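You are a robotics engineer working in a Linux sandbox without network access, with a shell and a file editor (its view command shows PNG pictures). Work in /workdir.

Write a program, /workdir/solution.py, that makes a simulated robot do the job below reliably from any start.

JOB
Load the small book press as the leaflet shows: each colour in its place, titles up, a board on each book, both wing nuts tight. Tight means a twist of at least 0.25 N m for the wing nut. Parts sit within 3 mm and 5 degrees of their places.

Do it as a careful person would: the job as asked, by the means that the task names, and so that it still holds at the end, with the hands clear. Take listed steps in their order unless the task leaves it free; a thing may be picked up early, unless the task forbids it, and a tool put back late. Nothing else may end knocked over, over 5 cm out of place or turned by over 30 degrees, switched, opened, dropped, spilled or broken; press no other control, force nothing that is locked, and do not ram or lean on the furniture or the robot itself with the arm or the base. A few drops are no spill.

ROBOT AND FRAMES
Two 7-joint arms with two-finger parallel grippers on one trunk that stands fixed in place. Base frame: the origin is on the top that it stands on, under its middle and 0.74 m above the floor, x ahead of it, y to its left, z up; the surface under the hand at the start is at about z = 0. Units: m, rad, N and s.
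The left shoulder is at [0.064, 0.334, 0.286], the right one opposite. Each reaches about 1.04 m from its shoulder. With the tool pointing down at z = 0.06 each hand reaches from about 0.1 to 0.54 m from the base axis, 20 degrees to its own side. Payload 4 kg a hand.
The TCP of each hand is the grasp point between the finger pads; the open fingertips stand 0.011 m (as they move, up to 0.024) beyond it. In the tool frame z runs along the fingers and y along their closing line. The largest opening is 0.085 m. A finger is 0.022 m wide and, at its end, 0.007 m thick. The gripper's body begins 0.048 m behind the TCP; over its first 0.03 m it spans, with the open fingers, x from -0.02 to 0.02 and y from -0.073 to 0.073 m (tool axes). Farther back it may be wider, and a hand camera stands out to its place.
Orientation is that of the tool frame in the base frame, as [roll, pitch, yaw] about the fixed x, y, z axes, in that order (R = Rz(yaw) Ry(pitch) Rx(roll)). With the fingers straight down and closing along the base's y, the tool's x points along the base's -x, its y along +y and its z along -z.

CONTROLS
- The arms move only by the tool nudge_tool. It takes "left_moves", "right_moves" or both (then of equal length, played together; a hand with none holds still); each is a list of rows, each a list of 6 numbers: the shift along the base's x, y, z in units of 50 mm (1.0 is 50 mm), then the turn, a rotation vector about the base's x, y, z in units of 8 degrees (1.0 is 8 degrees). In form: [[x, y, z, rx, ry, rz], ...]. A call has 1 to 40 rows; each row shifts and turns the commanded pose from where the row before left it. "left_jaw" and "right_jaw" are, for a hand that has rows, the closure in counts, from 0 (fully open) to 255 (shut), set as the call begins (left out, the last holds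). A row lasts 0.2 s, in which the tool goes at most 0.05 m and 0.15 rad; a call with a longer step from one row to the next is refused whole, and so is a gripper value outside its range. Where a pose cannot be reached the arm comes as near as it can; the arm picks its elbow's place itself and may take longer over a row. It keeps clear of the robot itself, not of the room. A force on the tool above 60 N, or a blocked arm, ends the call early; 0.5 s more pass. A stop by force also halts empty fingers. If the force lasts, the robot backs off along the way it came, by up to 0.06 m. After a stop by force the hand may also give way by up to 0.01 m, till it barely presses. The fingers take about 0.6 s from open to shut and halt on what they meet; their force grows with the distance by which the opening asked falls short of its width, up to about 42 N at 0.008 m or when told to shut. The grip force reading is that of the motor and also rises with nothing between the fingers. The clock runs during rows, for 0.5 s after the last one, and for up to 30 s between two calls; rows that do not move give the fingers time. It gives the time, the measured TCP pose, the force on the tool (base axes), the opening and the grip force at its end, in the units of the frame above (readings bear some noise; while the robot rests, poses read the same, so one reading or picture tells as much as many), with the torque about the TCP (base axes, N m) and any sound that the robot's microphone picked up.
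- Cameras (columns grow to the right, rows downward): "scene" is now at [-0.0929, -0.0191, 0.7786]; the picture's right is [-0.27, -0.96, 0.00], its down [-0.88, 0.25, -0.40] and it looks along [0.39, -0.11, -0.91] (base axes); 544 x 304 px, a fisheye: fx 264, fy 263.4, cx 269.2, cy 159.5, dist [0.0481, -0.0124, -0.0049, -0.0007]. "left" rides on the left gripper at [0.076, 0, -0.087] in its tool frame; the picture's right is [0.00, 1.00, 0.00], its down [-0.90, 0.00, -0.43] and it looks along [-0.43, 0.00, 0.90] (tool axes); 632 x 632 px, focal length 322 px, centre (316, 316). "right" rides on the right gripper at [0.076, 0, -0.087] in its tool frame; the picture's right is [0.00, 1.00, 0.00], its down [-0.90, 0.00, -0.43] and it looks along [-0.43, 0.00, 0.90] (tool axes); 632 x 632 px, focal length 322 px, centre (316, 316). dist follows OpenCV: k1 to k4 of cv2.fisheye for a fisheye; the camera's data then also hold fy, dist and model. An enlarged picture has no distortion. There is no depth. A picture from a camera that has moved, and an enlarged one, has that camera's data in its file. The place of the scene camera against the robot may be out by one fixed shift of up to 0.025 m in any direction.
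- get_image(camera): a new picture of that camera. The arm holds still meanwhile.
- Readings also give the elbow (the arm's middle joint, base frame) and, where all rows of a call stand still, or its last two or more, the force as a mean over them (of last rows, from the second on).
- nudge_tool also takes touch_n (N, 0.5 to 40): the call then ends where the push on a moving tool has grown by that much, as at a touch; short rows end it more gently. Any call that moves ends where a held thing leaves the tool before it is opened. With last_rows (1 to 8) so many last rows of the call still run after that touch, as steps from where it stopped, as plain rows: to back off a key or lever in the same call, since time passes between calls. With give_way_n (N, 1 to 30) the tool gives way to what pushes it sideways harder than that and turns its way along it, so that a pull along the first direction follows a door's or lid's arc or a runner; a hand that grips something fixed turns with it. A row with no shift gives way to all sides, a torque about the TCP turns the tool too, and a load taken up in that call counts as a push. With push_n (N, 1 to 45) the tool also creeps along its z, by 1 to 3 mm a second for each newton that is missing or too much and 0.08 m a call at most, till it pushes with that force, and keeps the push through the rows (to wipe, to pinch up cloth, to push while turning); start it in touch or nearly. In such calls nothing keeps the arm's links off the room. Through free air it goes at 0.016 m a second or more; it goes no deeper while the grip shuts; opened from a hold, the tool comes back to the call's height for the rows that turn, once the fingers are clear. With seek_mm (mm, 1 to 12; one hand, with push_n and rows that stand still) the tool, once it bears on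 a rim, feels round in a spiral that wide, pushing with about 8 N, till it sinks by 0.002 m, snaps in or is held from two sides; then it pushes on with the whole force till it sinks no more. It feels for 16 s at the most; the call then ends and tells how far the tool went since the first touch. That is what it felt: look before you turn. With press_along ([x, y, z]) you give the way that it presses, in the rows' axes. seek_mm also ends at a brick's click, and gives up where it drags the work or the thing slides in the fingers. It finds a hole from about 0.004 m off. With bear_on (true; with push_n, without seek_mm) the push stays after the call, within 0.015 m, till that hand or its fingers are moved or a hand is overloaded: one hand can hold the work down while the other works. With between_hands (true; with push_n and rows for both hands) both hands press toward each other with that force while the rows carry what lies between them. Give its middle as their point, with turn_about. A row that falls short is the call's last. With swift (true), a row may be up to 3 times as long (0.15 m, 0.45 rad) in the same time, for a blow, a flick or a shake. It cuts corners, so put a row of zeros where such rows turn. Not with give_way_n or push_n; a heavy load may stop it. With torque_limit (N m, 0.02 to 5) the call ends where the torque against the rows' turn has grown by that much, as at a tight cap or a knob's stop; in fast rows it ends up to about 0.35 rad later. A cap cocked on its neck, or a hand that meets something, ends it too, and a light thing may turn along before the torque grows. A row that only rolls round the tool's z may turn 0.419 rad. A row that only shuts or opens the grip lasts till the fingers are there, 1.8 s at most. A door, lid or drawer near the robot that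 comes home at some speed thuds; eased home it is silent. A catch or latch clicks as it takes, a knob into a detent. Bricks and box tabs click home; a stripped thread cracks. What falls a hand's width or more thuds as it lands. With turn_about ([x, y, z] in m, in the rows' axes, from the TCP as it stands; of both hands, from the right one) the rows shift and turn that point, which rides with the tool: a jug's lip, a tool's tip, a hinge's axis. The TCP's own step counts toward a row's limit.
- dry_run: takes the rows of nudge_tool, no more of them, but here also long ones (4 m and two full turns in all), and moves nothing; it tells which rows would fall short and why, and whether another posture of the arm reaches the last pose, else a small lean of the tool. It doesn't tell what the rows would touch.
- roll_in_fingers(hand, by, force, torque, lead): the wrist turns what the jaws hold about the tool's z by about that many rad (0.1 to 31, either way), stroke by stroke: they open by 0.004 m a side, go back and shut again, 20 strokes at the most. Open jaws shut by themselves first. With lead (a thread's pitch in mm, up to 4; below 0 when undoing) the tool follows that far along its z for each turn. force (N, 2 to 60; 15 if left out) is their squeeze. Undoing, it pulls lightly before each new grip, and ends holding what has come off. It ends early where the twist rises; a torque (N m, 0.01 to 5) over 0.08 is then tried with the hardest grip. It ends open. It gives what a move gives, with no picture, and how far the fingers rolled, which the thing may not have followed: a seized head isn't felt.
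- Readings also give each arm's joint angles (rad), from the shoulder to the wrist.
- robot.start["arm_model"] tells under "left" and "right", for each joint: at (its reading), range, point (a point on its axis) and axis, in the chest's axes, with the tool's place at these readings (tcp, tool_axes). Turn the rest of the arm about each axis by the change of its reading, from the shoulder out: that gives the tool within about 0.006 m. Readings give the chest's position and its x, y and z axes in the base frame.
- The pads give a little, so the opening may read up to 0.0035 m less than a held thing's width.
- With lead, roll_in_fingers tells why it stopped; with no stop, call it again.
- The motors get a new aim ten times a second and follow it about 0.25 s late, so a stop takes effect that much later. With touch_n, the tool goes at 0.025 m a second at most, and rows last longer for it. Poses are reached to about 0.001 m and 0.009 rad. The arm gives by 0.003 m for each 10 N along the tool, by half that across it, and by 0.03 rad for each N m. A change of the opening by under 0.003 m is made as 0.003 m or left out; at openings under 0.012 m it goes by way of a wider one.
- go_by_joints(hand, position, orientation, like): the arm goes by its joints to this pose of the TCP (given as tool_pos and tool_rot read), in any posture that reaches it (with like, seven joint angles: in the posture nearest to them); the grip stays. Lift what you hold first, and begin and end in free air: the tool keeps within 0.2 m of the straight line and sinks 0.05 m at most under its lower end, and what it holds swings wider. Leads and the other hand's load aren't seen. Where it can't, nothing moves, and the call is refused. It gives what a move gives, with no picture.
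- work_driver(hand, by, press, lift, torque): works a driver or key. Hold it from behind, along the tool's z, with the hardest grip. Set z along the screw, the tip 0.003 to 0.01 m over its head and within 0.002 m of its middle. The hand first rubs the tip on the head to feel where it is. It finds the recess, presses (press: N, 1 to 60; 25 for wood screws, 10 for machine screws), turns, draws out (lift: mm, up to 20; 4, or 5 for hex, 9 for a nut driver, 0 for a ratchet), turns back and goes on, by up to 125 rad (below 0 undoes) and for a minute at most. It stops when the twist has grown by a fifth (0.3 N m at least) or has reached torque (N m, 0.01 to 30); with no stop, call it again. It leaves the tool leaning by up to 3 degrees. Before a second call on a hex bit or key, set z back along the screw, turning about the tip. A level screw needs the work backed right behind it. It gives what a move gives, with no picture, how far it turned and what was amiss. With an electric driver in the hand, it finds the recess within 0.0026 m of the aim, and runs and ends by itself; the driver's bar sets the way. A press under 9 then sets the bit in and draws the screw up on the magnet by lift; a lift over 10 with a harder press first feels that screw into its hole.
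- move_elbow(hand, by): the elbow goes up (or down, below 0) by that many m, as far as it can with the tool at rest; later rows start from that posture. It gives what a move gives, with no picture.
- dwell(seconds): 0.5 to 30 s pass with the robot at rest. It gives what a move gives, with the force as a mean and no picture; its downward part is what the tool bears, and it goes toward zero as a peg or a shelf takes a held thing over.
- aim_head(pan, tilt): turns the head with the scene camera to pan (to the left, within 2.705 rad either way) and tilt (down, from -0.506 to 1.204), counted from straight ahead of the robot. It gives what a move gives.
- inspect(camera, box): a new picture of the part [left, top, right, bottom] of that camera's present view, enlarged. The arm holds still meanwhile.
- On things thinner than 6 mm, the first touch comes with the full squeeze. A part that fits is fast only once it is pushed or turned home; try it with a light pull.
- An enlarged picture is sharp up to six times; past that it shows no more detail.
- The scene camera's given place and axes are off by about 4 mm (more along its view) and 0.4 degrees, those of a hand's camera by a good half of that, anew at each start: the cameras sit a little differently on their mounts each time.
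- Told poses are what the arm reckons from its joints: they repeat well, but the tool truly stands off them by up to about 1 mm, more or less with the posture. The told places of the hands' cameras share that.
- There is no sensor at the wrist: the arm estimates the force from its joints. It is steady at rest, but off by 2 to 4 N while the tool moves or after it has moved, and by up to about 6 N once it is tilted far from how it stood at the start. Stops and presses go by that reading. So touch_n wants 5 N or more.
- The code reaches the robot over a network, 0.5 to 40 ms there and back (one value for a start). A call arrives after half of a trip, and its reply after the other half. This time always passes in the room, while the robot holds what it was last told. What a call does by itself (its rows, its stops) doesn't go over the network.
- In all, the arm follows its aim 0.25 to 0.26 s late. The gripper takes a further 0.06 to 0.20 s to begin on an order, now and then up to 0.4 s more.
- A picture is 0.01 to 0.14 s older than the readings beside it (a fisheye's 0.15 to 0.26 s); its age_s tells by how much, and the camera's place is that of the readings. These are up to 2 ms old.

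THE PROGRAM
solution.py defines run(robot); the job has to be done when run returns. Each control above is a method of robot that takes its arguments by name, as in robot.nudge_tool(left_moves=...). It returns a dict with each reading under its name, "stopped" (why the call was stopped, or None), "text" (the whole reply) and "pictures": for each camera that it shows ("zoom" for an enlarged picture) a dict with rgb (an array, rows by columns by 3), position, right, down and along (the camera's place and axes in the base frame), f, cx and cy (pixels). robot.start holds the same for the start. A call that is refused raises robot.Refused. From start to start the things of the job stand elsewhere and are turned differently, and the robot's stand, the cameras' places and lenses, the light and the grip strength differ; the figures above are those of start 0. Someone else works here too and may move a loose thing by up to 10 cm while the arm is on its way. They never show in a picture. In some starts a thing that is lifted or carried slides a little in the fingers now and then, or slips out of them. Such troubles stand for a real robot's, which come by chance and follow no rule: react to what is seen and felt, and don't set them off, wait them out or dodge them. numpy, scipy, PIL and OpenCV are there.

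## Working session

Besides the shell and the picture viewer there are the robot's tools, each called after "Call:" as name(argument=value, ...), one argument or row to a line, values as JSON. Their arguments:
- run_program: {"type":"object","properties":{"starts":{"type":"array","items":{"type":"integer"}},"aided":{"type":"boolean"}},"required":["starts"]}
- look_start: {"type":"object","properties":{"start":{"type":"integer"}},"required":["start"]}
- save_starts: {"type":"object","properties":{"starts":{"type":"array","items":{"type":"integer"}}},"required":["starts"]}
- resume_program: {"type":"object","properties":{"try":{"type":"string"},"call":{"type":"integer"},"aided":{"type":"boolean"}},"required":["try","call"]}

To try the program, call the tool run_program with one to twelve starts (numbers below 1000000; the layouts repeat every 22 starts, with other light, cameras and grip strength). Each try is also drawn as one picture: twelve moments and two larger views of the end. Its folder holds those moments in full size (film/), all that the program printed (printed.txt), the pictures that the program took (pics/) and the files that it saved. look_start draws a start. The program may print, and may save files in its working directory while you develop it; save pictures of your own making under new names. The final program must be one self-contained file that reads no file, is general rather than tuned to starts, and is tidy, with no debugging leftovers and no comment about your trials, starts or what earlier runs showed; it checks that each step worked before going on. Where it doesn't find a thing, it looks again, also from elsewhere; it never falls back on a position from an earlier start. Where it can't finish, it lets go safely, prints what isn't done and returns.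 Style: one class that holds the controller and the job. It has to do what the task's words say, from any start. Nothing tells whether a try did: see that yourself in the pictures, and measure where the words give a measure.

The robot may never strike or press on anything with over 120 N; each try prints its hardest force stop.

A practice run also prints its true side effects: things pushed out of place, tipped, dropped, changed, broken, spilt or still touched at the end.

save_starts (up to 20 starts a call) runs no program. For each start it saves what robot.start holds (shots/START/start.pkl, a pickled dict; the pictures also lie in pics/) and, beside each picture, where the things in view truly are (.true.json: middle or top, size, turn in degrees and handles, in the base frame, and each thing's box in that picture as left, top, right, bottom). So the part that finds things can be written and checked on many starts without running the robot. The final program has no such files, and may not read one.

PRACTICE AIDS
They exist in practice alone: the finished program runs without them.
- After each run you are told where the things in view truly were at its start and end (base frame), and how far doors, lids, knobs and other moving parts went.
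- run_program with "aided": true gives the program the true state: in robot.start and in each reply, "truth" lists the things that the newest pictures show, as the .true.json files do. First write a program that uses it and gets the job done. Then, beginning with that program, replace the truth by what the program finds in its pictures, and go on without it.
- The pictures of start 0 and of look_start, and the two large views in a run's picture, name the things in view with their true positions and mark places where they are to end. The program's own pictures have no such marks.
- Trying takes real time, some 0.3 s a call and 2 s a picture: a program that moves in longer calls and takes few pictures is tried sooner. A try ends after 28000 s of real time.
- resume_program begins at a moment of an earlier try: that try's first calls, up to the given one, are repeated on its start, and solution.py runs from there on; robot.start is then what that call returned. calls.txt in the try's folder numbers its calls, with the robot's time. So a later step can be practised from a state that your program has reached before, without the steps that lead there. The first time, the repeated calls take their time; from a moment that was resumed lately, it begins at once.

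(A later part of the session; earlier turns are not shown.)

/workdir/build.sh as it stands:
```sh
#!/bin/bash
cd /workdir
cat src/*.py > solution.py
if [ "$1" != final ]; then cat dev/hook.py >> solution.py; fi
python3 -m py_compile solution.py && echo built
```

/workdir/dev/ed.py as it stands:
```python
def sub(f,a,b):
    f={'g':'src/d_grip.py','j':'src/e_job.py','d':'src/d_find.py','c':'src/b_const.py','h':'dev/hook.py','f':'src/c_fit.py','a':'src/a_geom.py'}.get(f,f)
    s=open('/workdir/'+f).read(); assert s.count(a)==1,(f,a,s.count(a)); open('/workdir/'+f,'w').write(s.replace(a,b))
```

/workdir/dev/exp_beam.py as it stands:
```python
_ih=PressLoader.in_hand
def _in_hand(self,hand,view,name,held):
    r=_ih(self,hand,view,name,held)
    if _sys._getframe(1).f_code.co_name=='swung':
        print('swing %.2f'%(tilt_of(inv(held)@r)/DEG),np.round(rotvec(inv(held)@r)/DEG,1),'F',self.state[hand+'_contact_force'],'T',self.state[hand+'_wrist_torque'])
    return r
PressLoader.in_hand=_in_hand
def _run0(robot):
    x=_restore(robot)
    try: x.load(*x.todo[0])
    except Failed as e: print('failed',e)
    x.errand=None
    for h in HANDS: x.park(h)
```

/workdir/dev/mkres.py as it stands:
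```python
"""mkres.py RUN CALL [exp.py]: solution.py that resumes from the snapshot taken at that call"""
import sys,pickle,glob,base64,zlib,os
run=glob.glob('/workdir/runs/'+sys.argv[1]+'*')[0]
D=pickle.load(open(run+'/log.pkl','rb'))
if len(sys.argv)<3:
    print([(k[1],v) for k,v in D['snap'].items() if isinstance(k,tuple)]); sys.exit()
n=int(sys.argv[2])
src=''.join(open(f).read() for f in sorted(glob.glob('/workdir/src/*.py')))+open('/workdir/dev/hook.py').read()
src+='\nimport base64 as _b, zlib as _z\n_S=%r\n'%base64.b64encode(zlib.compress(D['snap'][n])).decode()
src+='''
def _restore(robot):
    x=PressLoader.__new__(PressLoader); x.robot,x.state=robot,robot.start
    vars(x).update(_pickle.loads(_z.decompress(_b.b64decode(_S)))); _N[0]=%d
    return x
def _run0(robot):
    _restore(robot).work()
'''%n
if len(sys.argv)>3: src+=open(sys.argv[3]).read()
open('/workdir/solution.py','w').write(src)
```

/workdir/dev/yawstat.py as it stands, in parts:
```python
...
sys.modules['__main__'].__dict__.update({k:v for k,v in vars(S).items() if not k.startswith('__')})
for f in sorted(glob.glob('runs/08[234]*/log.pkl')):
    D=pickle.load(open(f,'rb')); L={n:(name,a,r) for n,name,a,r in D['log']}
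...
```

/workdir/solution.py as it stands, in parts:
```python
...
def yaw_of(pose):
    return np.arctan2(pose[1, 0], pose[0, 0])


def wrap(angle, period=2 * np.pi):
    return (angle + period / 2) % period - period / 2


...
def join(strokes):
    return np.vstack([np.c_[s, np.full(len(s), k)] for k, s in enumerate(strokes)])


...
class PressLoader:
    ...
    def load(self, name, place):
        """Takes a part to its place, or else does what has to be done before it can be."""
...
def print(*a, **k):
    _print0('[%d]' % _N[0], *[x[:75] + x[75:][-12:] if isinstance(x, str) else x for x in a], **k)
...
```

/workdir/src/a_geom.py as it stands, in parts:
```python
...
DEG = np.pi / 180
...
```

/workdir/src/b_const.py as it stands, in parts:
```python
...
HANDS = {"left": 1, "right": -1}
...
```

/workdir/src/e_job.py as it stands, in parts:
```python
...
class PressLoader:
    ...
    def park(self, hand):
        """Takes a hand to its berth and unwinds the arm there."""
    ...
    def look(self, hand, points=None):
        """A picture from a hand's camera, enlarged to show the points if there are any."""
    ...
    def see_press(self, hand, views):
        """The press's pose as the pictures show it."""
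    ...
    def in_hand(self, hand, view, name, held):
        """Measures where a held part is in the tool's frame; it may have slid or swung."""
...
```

```bash
cd /workdir && sed -i 's/^for f in sorted/import builtins; print=builtins.print\nfor f in sorted/' dev/yawstat.py && python3 dev/yawstat.py 2>&1 | tail -70; cat > dev/yawstat2.py <<'E'
import pickle,glob,sys,numpy as np,builtins
sys.path.insert(0,'.')
import solution as S
for f in sorted(glob.glob('runs/08[24]*/log.pkl')):
    D=pickle.load(open(f,'rb')); L={n:(name,a,r) for n,name,a,r in D['log']}
    pf=[x for x in D['fits'] if 'press_model' in x['model'] and x['support']>0.5]
    ref={}
    out=[]
    for x in pf[1:]:
        name,a,r=L[x['n']]
        out.append('%s%s%.1f'%(a['camera'][0],'z' if name=='inspect' else '',np.degrees(S.wrap(S.yaw_of(x['pose'])-S.yaw_of(x['start'])))))
    builtins.print(f[5:17],'%.0f'%np.degrees(S.yaw_of(pf[1]['start'])),' '.join(out))
E
python3 dev/yawstat2.py
```

```text
082_start188
  319 r held yaw -0.04 y -0.47 x -7.7 press -143.70 (start -144.26, med -144.20, last -144.07) side -1
  361 r held yaw 0.11 y -0.38 x -9.0 press -143.63 (start -144.04, med -144.20, last -144.07) side -1
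083_start188
  319 r held yaw 0.25 y -0.45 x -8.4 press -143.71 (start -144.26, med -143.72, last -144.19) side -1
  324 r held yaw 0.05 y -0.69 x -8.8 beam yaw -143.43 tool yaw 36.61
  328 r held yaw 0.11 y -0.36 x -9.0 press -143.70 (start -143.71, med -143.72, last -144.19) side -1
  332 r held yaw -0.05 y -0.51 x -9.2 beam yaw -142.93 tool yaw 37.01
  336 r held yaw -0.05 y -0.80 x -8.7 press -143.74 (start -143.71, med -143.72, last -144.19) side -1
  345 r held yaw -0.03 y -0.58 x -9.2 beam yaw -144.28 tool yaw 35.70
084_start192
  306 r held yaw -0.16 y 0.19 x -8.4 press -84.75 (start -84.85, med -84.93, last -84.77) side -1
  315 r held yaw -0.12 y -0.01 x -8.8 beam yaw -84.60 tool yaw 95.28
084_start193
  315 r held yaw 0.06 y -0.74 x -7.5 press -173.00 (start -172.92, med -172.93, last -173.02) side -1
  319 r held yaw 0.07 y -0.66 x -7.5 beam yaw -173.08 tool yaw 6.99
084_start194
  338 r held yaw 0.20 y -0.23 x -8.2 press -163.78 (start -164.35, med -164.42, last -164.78) side -1
  347 r held yaw -0.02 y -0.18 x -8.5 beam yaw -163.48 tool yaw 16.50
  351 r held yaw -0.05 y -0.05 x -8.5 press -163.69 (start -163.78, med -164.42, last -164.78) side -1
  360 r held yaw -0.03 y -0.04 x -8.9 beam yaw -163.24 tool yaw 16.73
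  364 r held yaw -0.08 y -0.20 x -8.9 press -163.79 (start -163.78, med -164.42, last -164.78) side -1
  373 r held yaw -0.11 y -0.33 x -8.8 beam yaw -164.39 tool yaw 15.47
084_start195
  306 r held yaw 0.14 y -0.59 x -8.2 press 176.79 (start 176.85, med 177.05, last 176.46) side -1
  311 r held yaw 0.20 y -0.74 x -8.5 beam yaw 177.11 tool yaw -2.69
084_start196
  304 r held yaw 0.17 y 0.11 x -9.8 press -154.85 (start -155.20, med -155.18, last -155.18) side -1
  313 r held yaw 0.02 y 0.05 x -10.0 beam yaw -154.81 tool yaw 25.21
084_start197
  312 r held yaw -0.29 y -0.65 x -9.1 press -160.96 (start -161.63, med -161.72, last -161.98) side -1
  316 r held yaw -0.40 y -0.06 x -9.6 beam yaw -160.56 tool yaw 19.02
  320 r held yaw -0.32 y -0.44 x -9.9 press -160.65 (start -160.96, med -161.72, last -161.98) side -1
  329 r held yaw -0.41 y -0.26 x -9.9 beam yaw -159.98 tool yaw 19.60
  333 r held yaw -0.46 y -0.39 x -9.8 press -160.83 (start -160.96, med -161.72, last -161.98) side -1
  342 r held yaw -0.40 y -0.32 x -10.0 beam yaw -161.60 tool yaw 17.99
084_start198
  340 r held yaw 0.07 y -0.10 x -6.1 press -91.23 (start -91.27, med -91.11, last -91.22) side -1
  349 r held yaw 0.12 y 0.16 x -6.4 beam yaw -91.60 tool yaw 88.52
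084_start199
  379 r held yaw 0.03 y 0.94 x -7.5 press -129.21 (start -129.11, med -129.10, last -129.17) side -1
  386 r held yaw 0.12 y 0.99 x -7.6 beam yaw -129.41 tool yaw 50.71
084_start200
  319 r held yaw -0.26 y -0.47 x -7.2 press 148.97 (start 148.87, med 148.83, last 148.79) side -1
  328 r held yaw -0.29 y -0.24 x -7.6 beam yaw 148.89 tool yaw -31.40
084_start201
  404 r held yaw 0.13 y 0.15 x -8.0 press -37.45 (start -37.47, med -37.72, last -37.72) side -1
  413 r held yaw 0.15 y 0.00 x -7.7 beam yaw 142.46 tool yaw 142.61
084_start202
  304 r held yaw 0.03 y 0.79 x -8.8 press -23.47 (start -23.05, med -22.96, last -23.10) side 1
  313 r held yaw 0.03 y 0.82 x -8.8 beam yaw 156.65 tool yaw -23.32
084_start203
  337 r held yaw 0.14 y 0.38 x -8.3 press 175.83 (start 176.09, med 175.75, last 175.75) side -1
  345 r held yaw 0.22 y 0.60 x -8.4 beam yaw 175.71 tool yaw -4.07
082_start188 -144 l-0.0 lz0.1 l-0.1 lz0.0 r-0.0 rz0.0 r0.2 rz0.1 l-0.1 lz-0.1 l-0.0 lz0.0 r0.1 rz0.1 r0.1 rz0.0 l-0.0 lz-0.1 l-0.0 lz0.0 r0.0 rz0.0 r0.1 rz0.0 r0.6 r0.4 rz-0.6 lz-0.1 lz0.3 lz-0.1 lz0.2 lz0.3 lz-0.1 lz-0.0 lz-0.2 lz-0.1 lz-0.1
084_start192 -85 l-0.0 lz-0.0 l-0.2 lz-0.0 r-0.1 rz0.0 r-0.2 rz0.0 l-0.0 lz-0.0 l0.1 lz-0.0 r0.1 rz0.0 r-0.1 rz0.0 l-0.0 lz-0.0 l-0.0 lz-0.0 r-0.1 rz-0.0 r-0.1 rz0.0 r0.1 rz0.0 lz0.3 lz0.0 rz0.1 rz0.1
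084_start193 -173 l-0.1 lz0.0 l-0.0 lz0.1 r0.1 rz0.1 r0.1 rz-0.0 l0.1 lz0.0 l-0.4 lz0.0 r0.1 rz0.1 r0.1 rz-0.0 l-0.0 lz0.1 l0.0 lz0.1 r0.1 rz0.1 r0.2 rz-0.0 r-0.1 rz-0.1 lz0.1 lz-0.2 rz-0.2 rz-0.1
084_start194 -164 l-0.0 lz0.0 l-0.0 lz-0.1 r0.0 rz0.0 r0.2 rz-0.0 l-0.0 lz0.0 l-0.0 lz-0.0 r0.2 rz0.0 r0.3 rz0.0 lz0.0 lz0.0 l-0.1 lz0.0 l-0.0 lz-0.0 r0.0 rz-0.0 r0.3 rz0.0 r0.6 r0.1 r-0.0 rz-0.7 lz0.1 lz0.1 lz-0.1 lz-0.2
084_start195 177 l-0.0 lz-0.0 l0.0 lz0.0 r-0.1 rz-0.1 r0.1 rz-0.1 l0.0 lz-0.0 l0.0 lz-0.0 r0.0 rz-0.1 r0.2 rz-0.2 l0.0 lz-0.0 l0.0 lz-0.0 r0.0 rz-0.0 r0.2 rz-0.1 r-0.1 rz-0.3 lz-0.3 lz0.0 rz-0.3 rz-0.4
084_start196 -155 l-0.1 lz0.0 l-0.1 lz0.1 r-0.0 rz-0.0 r0.3 rz0.0 l-0.1 lz0.0 l-0.0 lz0.1 r0.1 rz-0.0 r0.3 rz0.0 l-0.0 lz0.0 l-0.1 lz0.1 r-0.0 rz-0.0 r0.2 rz0.0 r0.4 rz-0.2 lz-0.4 lz0.0 lz-0.0 lz-0.0
084_start197 -162 l-0.0 lz-0.1 l-0.0 lz-0.1 r0.0 rz0.0 r0.4 rz-0.1 l-0.0 lz-0.0 l0.0 lz-0.0 r0.0 rz0.0 r0.4 rz-0.0 l-0.0 lz-0.0 l-0.0 lz-0.1 r0.1 rz-0.1 r0.3 rz-0.1 r0.7 r0.3 r0.1 rz-0.8 lz-0.0 lz0.4 lz-0.3 lz-0.0
084_start198 -91 l-0.0 lz0.0 l-0.1 lz-0.0 r0.1 rz-0.0 r-0.2 rz0.0 l-0.0 lz-0.0 l0.1 lz0.0 r0.2 rz0.0 r-0.1 rz-0.0 lz0.0 lz-0.0 l0.1 lz0.0 l-0.1 lz0.0 r0.1 rz0.0 r0.1 rz0.0 r0.0 rz0.1 lz0.1 lz-0.1 rz0.2 rz0.0
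084_start199 -129 l-0.0 lz0.1 l-0.3 lz0.1 r0.0 rz-0.0 r-0.1 rz-0.0 l-0.1 lz0.1 l-0.1 lz0.1 r0.0 rz-0.0 r-0.0 rz-0.1 l-0.1 lz-0.0 l-0.0 lz0.1 rz-0.3 rz-0.0 r0.0 rz-0.0 r0.1 rz-0.0 rz-0.1 rz0.0 r-0.1 rz-0.0 lz-0.2 lz0.2 lz-0.1 lz-0.1
084_start200 149 l0.0 lz-0.0 l0.0 lz-0.0 r0.0 rz-0.0 r0.2 rz-0.0 l0.1 lz0.0 l0.0 lz0.0 r0.2 rz-0.0 r0.1 rz-0.0 l0.2 lz0.1 l-0.0 lz0.0 r-0.0 rz0.0 r0.1 rz-0.0 r0.1 rz-0.2 lz0.1 lz-0.0 rz-0.3 rz-0.1
084_start201 -38 l-0.0 lz0.0 l-0.1 lz0.0 r-0.1 rz-0.1 r-0.1 rz-0.1 l0.1 lz-0.0 l0.0 lz0.2 r0.2 rz-0.1 r-0.2 rz-0.0 lz0.0 lz0.1 lz0.0 lz0.1 l0.0 lz-0.1 l-0.0 lz0.1 r-0.1 rz-0.1 r0.0 rz-0.1 r0.0 rz-0.3 lz-0.3 lz0.2 lz-0.4 lz0.1
084_start202 -23 l0.2 lz0.0 l0.1 lz-0.0 r0.1 rz-0.1 r0.0 rz-0.2 l-0.0 lz-0.1 l0.1 lz0.0 r0.1 rz-0.1 r-0.0 rz-0.0 l0.2 lz-0.1 l0.1 lz-0.0 r0.1 rz-0.1 r0.0 rz0.1 r-0.4 rz0.1 lz-0.4 lz0.2 rz0.0 rz-0.0
084_start203 176 l-0.2 lz-0.1 l-0.2 lz-0.0 r0.2 rz-0.1 r0.2 rz-0.0 l-0.3 lz-0.1 l0.1 lz0.1 r0.2 rz-0.2 r0.1 rz-0.2 l-0.3 lz0.1 l-0.1 lz0.2 rz0.2 rz-0.0 r-0.0 rz-0.2 r0.3 rz-0.2 r-0.3 rz-0.7 lz-0.2 lz-0.2 rz-0.1 rz-0.3
```

```bash
cd /workdir && python3 - <<'E'
import sys; sys.path.insert(0,'dev')
from ed import sub
sub('j','''            held = self.in_hand(hand, view, name, held)
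            press = self.see_press(hand, [view])
            side =''','''            held = self.in_hand(hand, view, name, held)
            side =''')
sub('j','''self.look(hand), name, held)) > 1.2 * DEG''','''self.look(hand), name, held)) > 0.8 * DEG''')
E
python3 dev/mkres.py 084_start197; python3 dev/mkres.py 084_start194; python3 dev/mkres.py 082_start188 306 dev/exp_beam.py
```

```text
[(42, 'load'), (62, 'load'), (82, 'load'), (103, 'load'), (123, 'load'), (144, 'load'), (166, 'load'), (189, 'load'), (211, 'load'), (232, 'load'), (254, 'load'), (277, 'load'), (299, 'load'), (358, 'load'), (380, 'load'), (403, 'load'), (462, 'load'), (467, 'recover'), (487, 'load'), (546, 'close')]
[(44, 'load'), (66, 'load'), (86, 'load'), (107, 'load'), (127, 'load'), (148, 'load'), (168, 'load'), (189, 'load'), (211, 'load'), (222, 'recover'), (244, 'load'), (264, 'load'), (284, 'load'), (305, 'load'), (325, 'load'), (389, 'load'), (411, 'load'), (433, 'load'), (492, 'load'), (502, 'recover'), (520, 'load'), (535, 'recover'), (553, 'load'), (622, 'close')]
```

Call:
resume_program(
  try="082_start188",
  call=306,
)

```text
start 188: the program ran to its end; ended at 556 s after 13 calls; force stops 0; side effects: mini beam is still touched; picture: runs/085_start188/film.png
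truly, at the start (base frame, m): small book press middle [0.322, -0.137, 0.066], turned -144.0 degrees; miniature book middle [0.352, 0.161, 0.011], turned -89.0 degrees; pressing board middle [0.272, -0.328, 0.009], turned -92.0 degrees; miniature book middle [0.256, 0.245, 0.011], turned -94.0 degrees; pressing board middle [0.272, -0.41, 0.009], turned -89.0 degrees; miniature book middle [0.253, 0.081, 0.011], turned -90.0 degrees; pressing board middle [0.272, -0.492, 0.009], turned -87.0 degrees; miniature book middle [0.351, 0.079, 0.011], turned -89.0 degrees; pressing board middle [0.37, -0.328, 0.009], turned -92.0 degrees; miniature book middle [0.254, 0.163, 0.011], turned -94.0 degrees; pressing board middle [0.37, -0.41, 0.009], turned -89.0 degrees; miniature book middle [0.354, 0.243, 0.011], turned -90.0 degrees; pressing board middle [0.37, -0.492, 0.009], turned -87.0 degrees; press beam middle [0.453, -0.41, 0.013], turned -90.0 degrees; steel collar middle [0.433, 0.184, 0.009], turned -91.0 degrees; steel collar middle [0.432, 0.134, 0.009], turned -91.0 degrees
truly, at the end (base frame, m): small book press middle [0.322, -0.137, 0.066], turned -144.0 degrees; miniature book middle [0.355, -0.113, 0.029], turned -144.0 degrees; pressing board middle [0.288, -0.163, 0.04], turned 36.0 degrees; miniature book middle [0.288, -0.162, 0.029], turned -144.0 degrees; pressing board middle [0.356, -0.113, 0.086], turned 36.0 degrees; miniature book middle [0.356, -0.112, 0.052], turned -145.0 degrees; pressing board middle [0.289, -0.162, 0.086], turned 36.0 degrees; miniature book middle [0.287, -0.162, 0.052], turned -144.0 degrees; pressing board middle [0.356, -0.113, 0.063], turned 36.0 degrees; miniature book middle [0.356, -0.113, 0.075], turned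 -144.0 degrees; pressing board middle [0.288, -0.162, 0.063], turned 36.0 degrees; miniature book middle [0.288, -0.162, 0.075], turned -144.0 degrees; pressing board middle [0.357, -0.113, 0.04], turned 36.0 degrees; press beam middle [0.342, -0.165, 0.153], turned 36.0 degrees; steel collar middle [0.433, 0.184, 0.009], turned -91.0 degrees; steel collar middle [0.432, 0.134, 0.009], turned -91.0 degrees
Traceback (most recent call last):
  File "solution.py", line 1956, in run
    _run0(_Spy(robot))
    ~~~~~^^^^^^^^^^^^^
  File "solution.py", line 1992, in _run0
    try: x.load(*x.todo[0])
         ~~~~~~^^^^^^^^^^^^
  File "solution.py", line 1904, in g
    return f(self, *a, **k)
  File "solution.py", line 1652, in load
    pose = self.thread(hand, name, held, placed)
  File "solution.py", line 1917, in g
    r = f(self, *a, **k)
  File "solution.py", line 1567, in thread
    press, post, held = self.sight_post(hand, name, held, top)
                        ~~~~~~~~~~~~~~~^^^^^^^^^^^^^^^^^^^^^^^
  File "solution.py", line 1545, in sight_post
    held = self.in_hand(hand, view, name, held)
  File "solution.py", line 1985, in _in_hand
    r=_ih(self,hand,view,name,held)
  File "solution.py", line 1945, in _in_hand
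    r = _ih(self, hand, view, name, held)
  File "solution.py", line 1945, in _in_hand
    r = _ih(self, hand, view, name, held)
  File "solution.py", line 1945, in _in_hand
    r = _ih(self, hand, view, name, held)
RecursionError: maximum recursion depth exceeded

 least confirms []
calls 319 cpu 0
```

```bash
cd /workdir && cat > dev/exp_beam.py <<'E'
def _run0(robot):
    x=_restore(robot)
    try: x.load(*x.todo[0])
    except Failed as e: print('failed',e)
    x.errand=None
    for h in HANDS: x.park(h)
E
python3 dev/mkres.py 082_start188 306 dev/exp_beam.py
```

```text
(no output)
```

Call:
resume_program(
  try="082_start188",
  call=306,
)

```text
start 188: the program ran to its end; ended at 597 s after 38 calls; force stops 0; side effects: none; picture: runs/086_start188/film.png
truly, at the start (base frame, m): small book press middle [0.322, -0.137, 0.066], turned -144.0 degrees; miniature book middle [0.352, 0.161, 0.011], turned -89.0 degrees; pressing board middle [0.272, -0.328, 0.009], turned -92.0 degrees; miniature book middle [0.256, 0.245, 0.011], turned -94.0 degrees; pressing board middle [0.272, -0.41, 0.009], turned -89.0 degrees; miniature book middle [0.253, 0.081, 0.011], turned -90.0 degrees; pressing board middle [0.272, -0.492, 0.009], turned -87.0 degrees; miniature book middle [0.351, 0.079, 0.011], turned -89.0 degrees; pressing board middle [0.37, -0.328, 0.009], turned -92.0 degrees; miniature book middle [0.254, 0.163, 0.011], turned -94.0 degrees; pressing board middle [0.37, -0.41, 0.009], turned -89.0 degrees; miniature book middle [0.354, 0.243, 0.011], turned -90.0 degrees; pressing board middle [0.37, -0.492, 0.009], turned -87.0 degrees; press beam middle [0.453, -0.41, 0.013], turned -90.0 degrees; steel collar middle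 [0.433, 0.184, 0.009], turned -91.0 degrees; steel collar middle [0.432, 0.134, 0.009], turned -91.0 degrees
truly, at the end (base frame, m): small book press middle [0.322, -0.137, 0.066], turned -144.0 degrees; miniature book middle [0.355, -0.113, 0.029], turned -144.0 degrees; pressing board middle [0.288, -0.163, 0.04], turned 36.0 degrees; miniature book middle [0.288, -0.162, 0.029], turned -144.0 degrees; pressing board middle [0.356, -0.112, 0.086], turned 36.0 degrees; miniature book middle [0.356, -0.112, 0.052], turned -145.0 degrees; pressing board middle [0.289, -0.162, 0.086], turned 36.0 degrees; miniature book middle [0.288, -0.162, 0.052], turned -144.0 degrees; pressing board middle [0.356, -0.113, 0.063], turned 36.0 degrees; miniature book middle [0.356, -0.113, 0.075], turned -144.0 degrees; pressing board middle [0.288, -0.162, 0.063], turned 36.0 degrees; miniature book middle [0.288, -0.162, 0.075], turned -144.0 degrees; pressing board middle [0.357, -0.113, 0.04], turned 36.0 degrees; press beam middle [0.322, -0.138, 0.099], turned 36.0 degrees; steel collar middle [0.433, 0.184, 0.009], turned -91.0 degrees; steel collar middle [0.432, 0.134, 0.009], turned -91.0 degrees
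sw0.04 least confirms []
calls 344 cpu 1
```

```bash
cd /workdir && python3 dev/mkres.py 084_start197 299 dev/exp_beam.py
```

```text
(no output)
```

Call:
resume_program(
  try="084_start197",
  call=299,
)

```text
start 197: the program ran to its end; ended at 605 s after 37 calls; force stops 0; side effects: none; picture: runs/087_start197/film.png
truly, at the start (base frame, m): small book press middle [0.313, -0.1, 0.066], turned -162.0 degrees; miniature book middle [0.357, 0.157, 0.011], turned -85.0 degrees; pressing board middle [0.272, -0.328, 0.009], turned -92.0 degrees; miniature book middle [0.254, 0.233, 0.011], turned -90.0 degrees; pressing board middle [0.272, -0.41, 0.009], turned -89.0 degrees; miniature book middle [0.264, 0.069, 0.011], turned -86.0 degrees; pressing board middle [0.272, -0.492, 0.009], turned -87.0 degrees; miniature book middle [0.362, 0.075, 0.011], turned -85.0 degrees; pressing board middle [0.37, -0.328, 0.009], turned -92.0 degrees; miniature book middle [0.259, 0.151, 0.011], turned -90.0 degrees; pressing board middle [0.37, -0.41, 0.009], turned -89.0 degrees; miniature book middle [0.352, 0.239, 0.011], turned -86.0 degrees; pressing board middle [0.37, -0.492, 0.009], turned -87.0 degrees; press beam middle [0.453, -0.41, 0.013], turned -90.0 degrees; steel collar middle [0.435, 0.187, 0.009], turned -87.0 degrees; steel collar middle [0.438, 0.137, 0.009], turned -87.0 degrees
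truly, at the end (base frame, m): small book press middle [0.313, -0.1, 0.066], turned -162.0 degrees; miniature book middle [0.353, -0.087, 0.029], turned -162.0 degrees; pressing board middle [0.273, -0.114, 0.063], turned 19.0 degrees; pressing board middle [0.272, -0.112, 0.086], turned 19.0 degrees; pressing board middle [0.353, -0.087, 0.063], turned 18.0 degrees; miniature book middle [0.274, -0.114, 0.052], turned -162.0 degrees; pressing board middle [0.353, -0.087, 0.086], turned 18.0 degrees; pressing board middle [0.353, -0.087, 0.04], turned 18.0 degrees; miniature book middle [0.273, -0.113, 0.075], turned -162.0 degrees; pressing board middle [0.273, -0.113, 0.04], turned 18.0 degrees; press beam middle [0.313, -0.1, 0.099], turned 18.0 degrees; steel collar middle [0.435, 0.187, 0.009], turned -87.0 degrees; steel collar middle [0.438, 0.137, 0.009], turned -87.0 degrees; wing nut middle [0.432, 0.247, 0.016], turned -87.0 degrees; wing nut middle [0.442, 0.077, 0.016], turned -87.0 degrees; board tray middle [0.355, -0.41, 0.005], turned -90.0 degrees
sw0.08 least confirms []
calls 336 cpu 1
```

```bash
cd /workdir && ./build.sh final && awk 'length>120{print FILENAME": "FNR}' solution.py; (python3 -m pyflakes solution.py 2>&1 || true) | head; python3 - <<'E'
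import ast,re
s=open('solution.py').read(); t=ast.parse(s)
names=[n.name for n in ast.walk(t) if isinstance(n,(ast.FunctionDef,ast.ClassDef))]+[x.id for n in t.body if isinstance(n,ast.Assign) for tt in n.targets for x in ast.walk(tt) if isinstance(x,ast.Name)]
print('unused',[n for n in names if len(re.findall(r'\b'+n+r'\b',s))<2])
print(re.findall(r'open\(|pickle|truth|debug|start \d+',s))
E
cp solution.py old/final_e.py; md5sum solution.py; wc -l solution.py
```

```text
built
python3.13: No module named pyflakes
unused ['__init__']
[]
2cb50fcdc241708731c1ca225d7da311  solution.py
1865 solution.py
```

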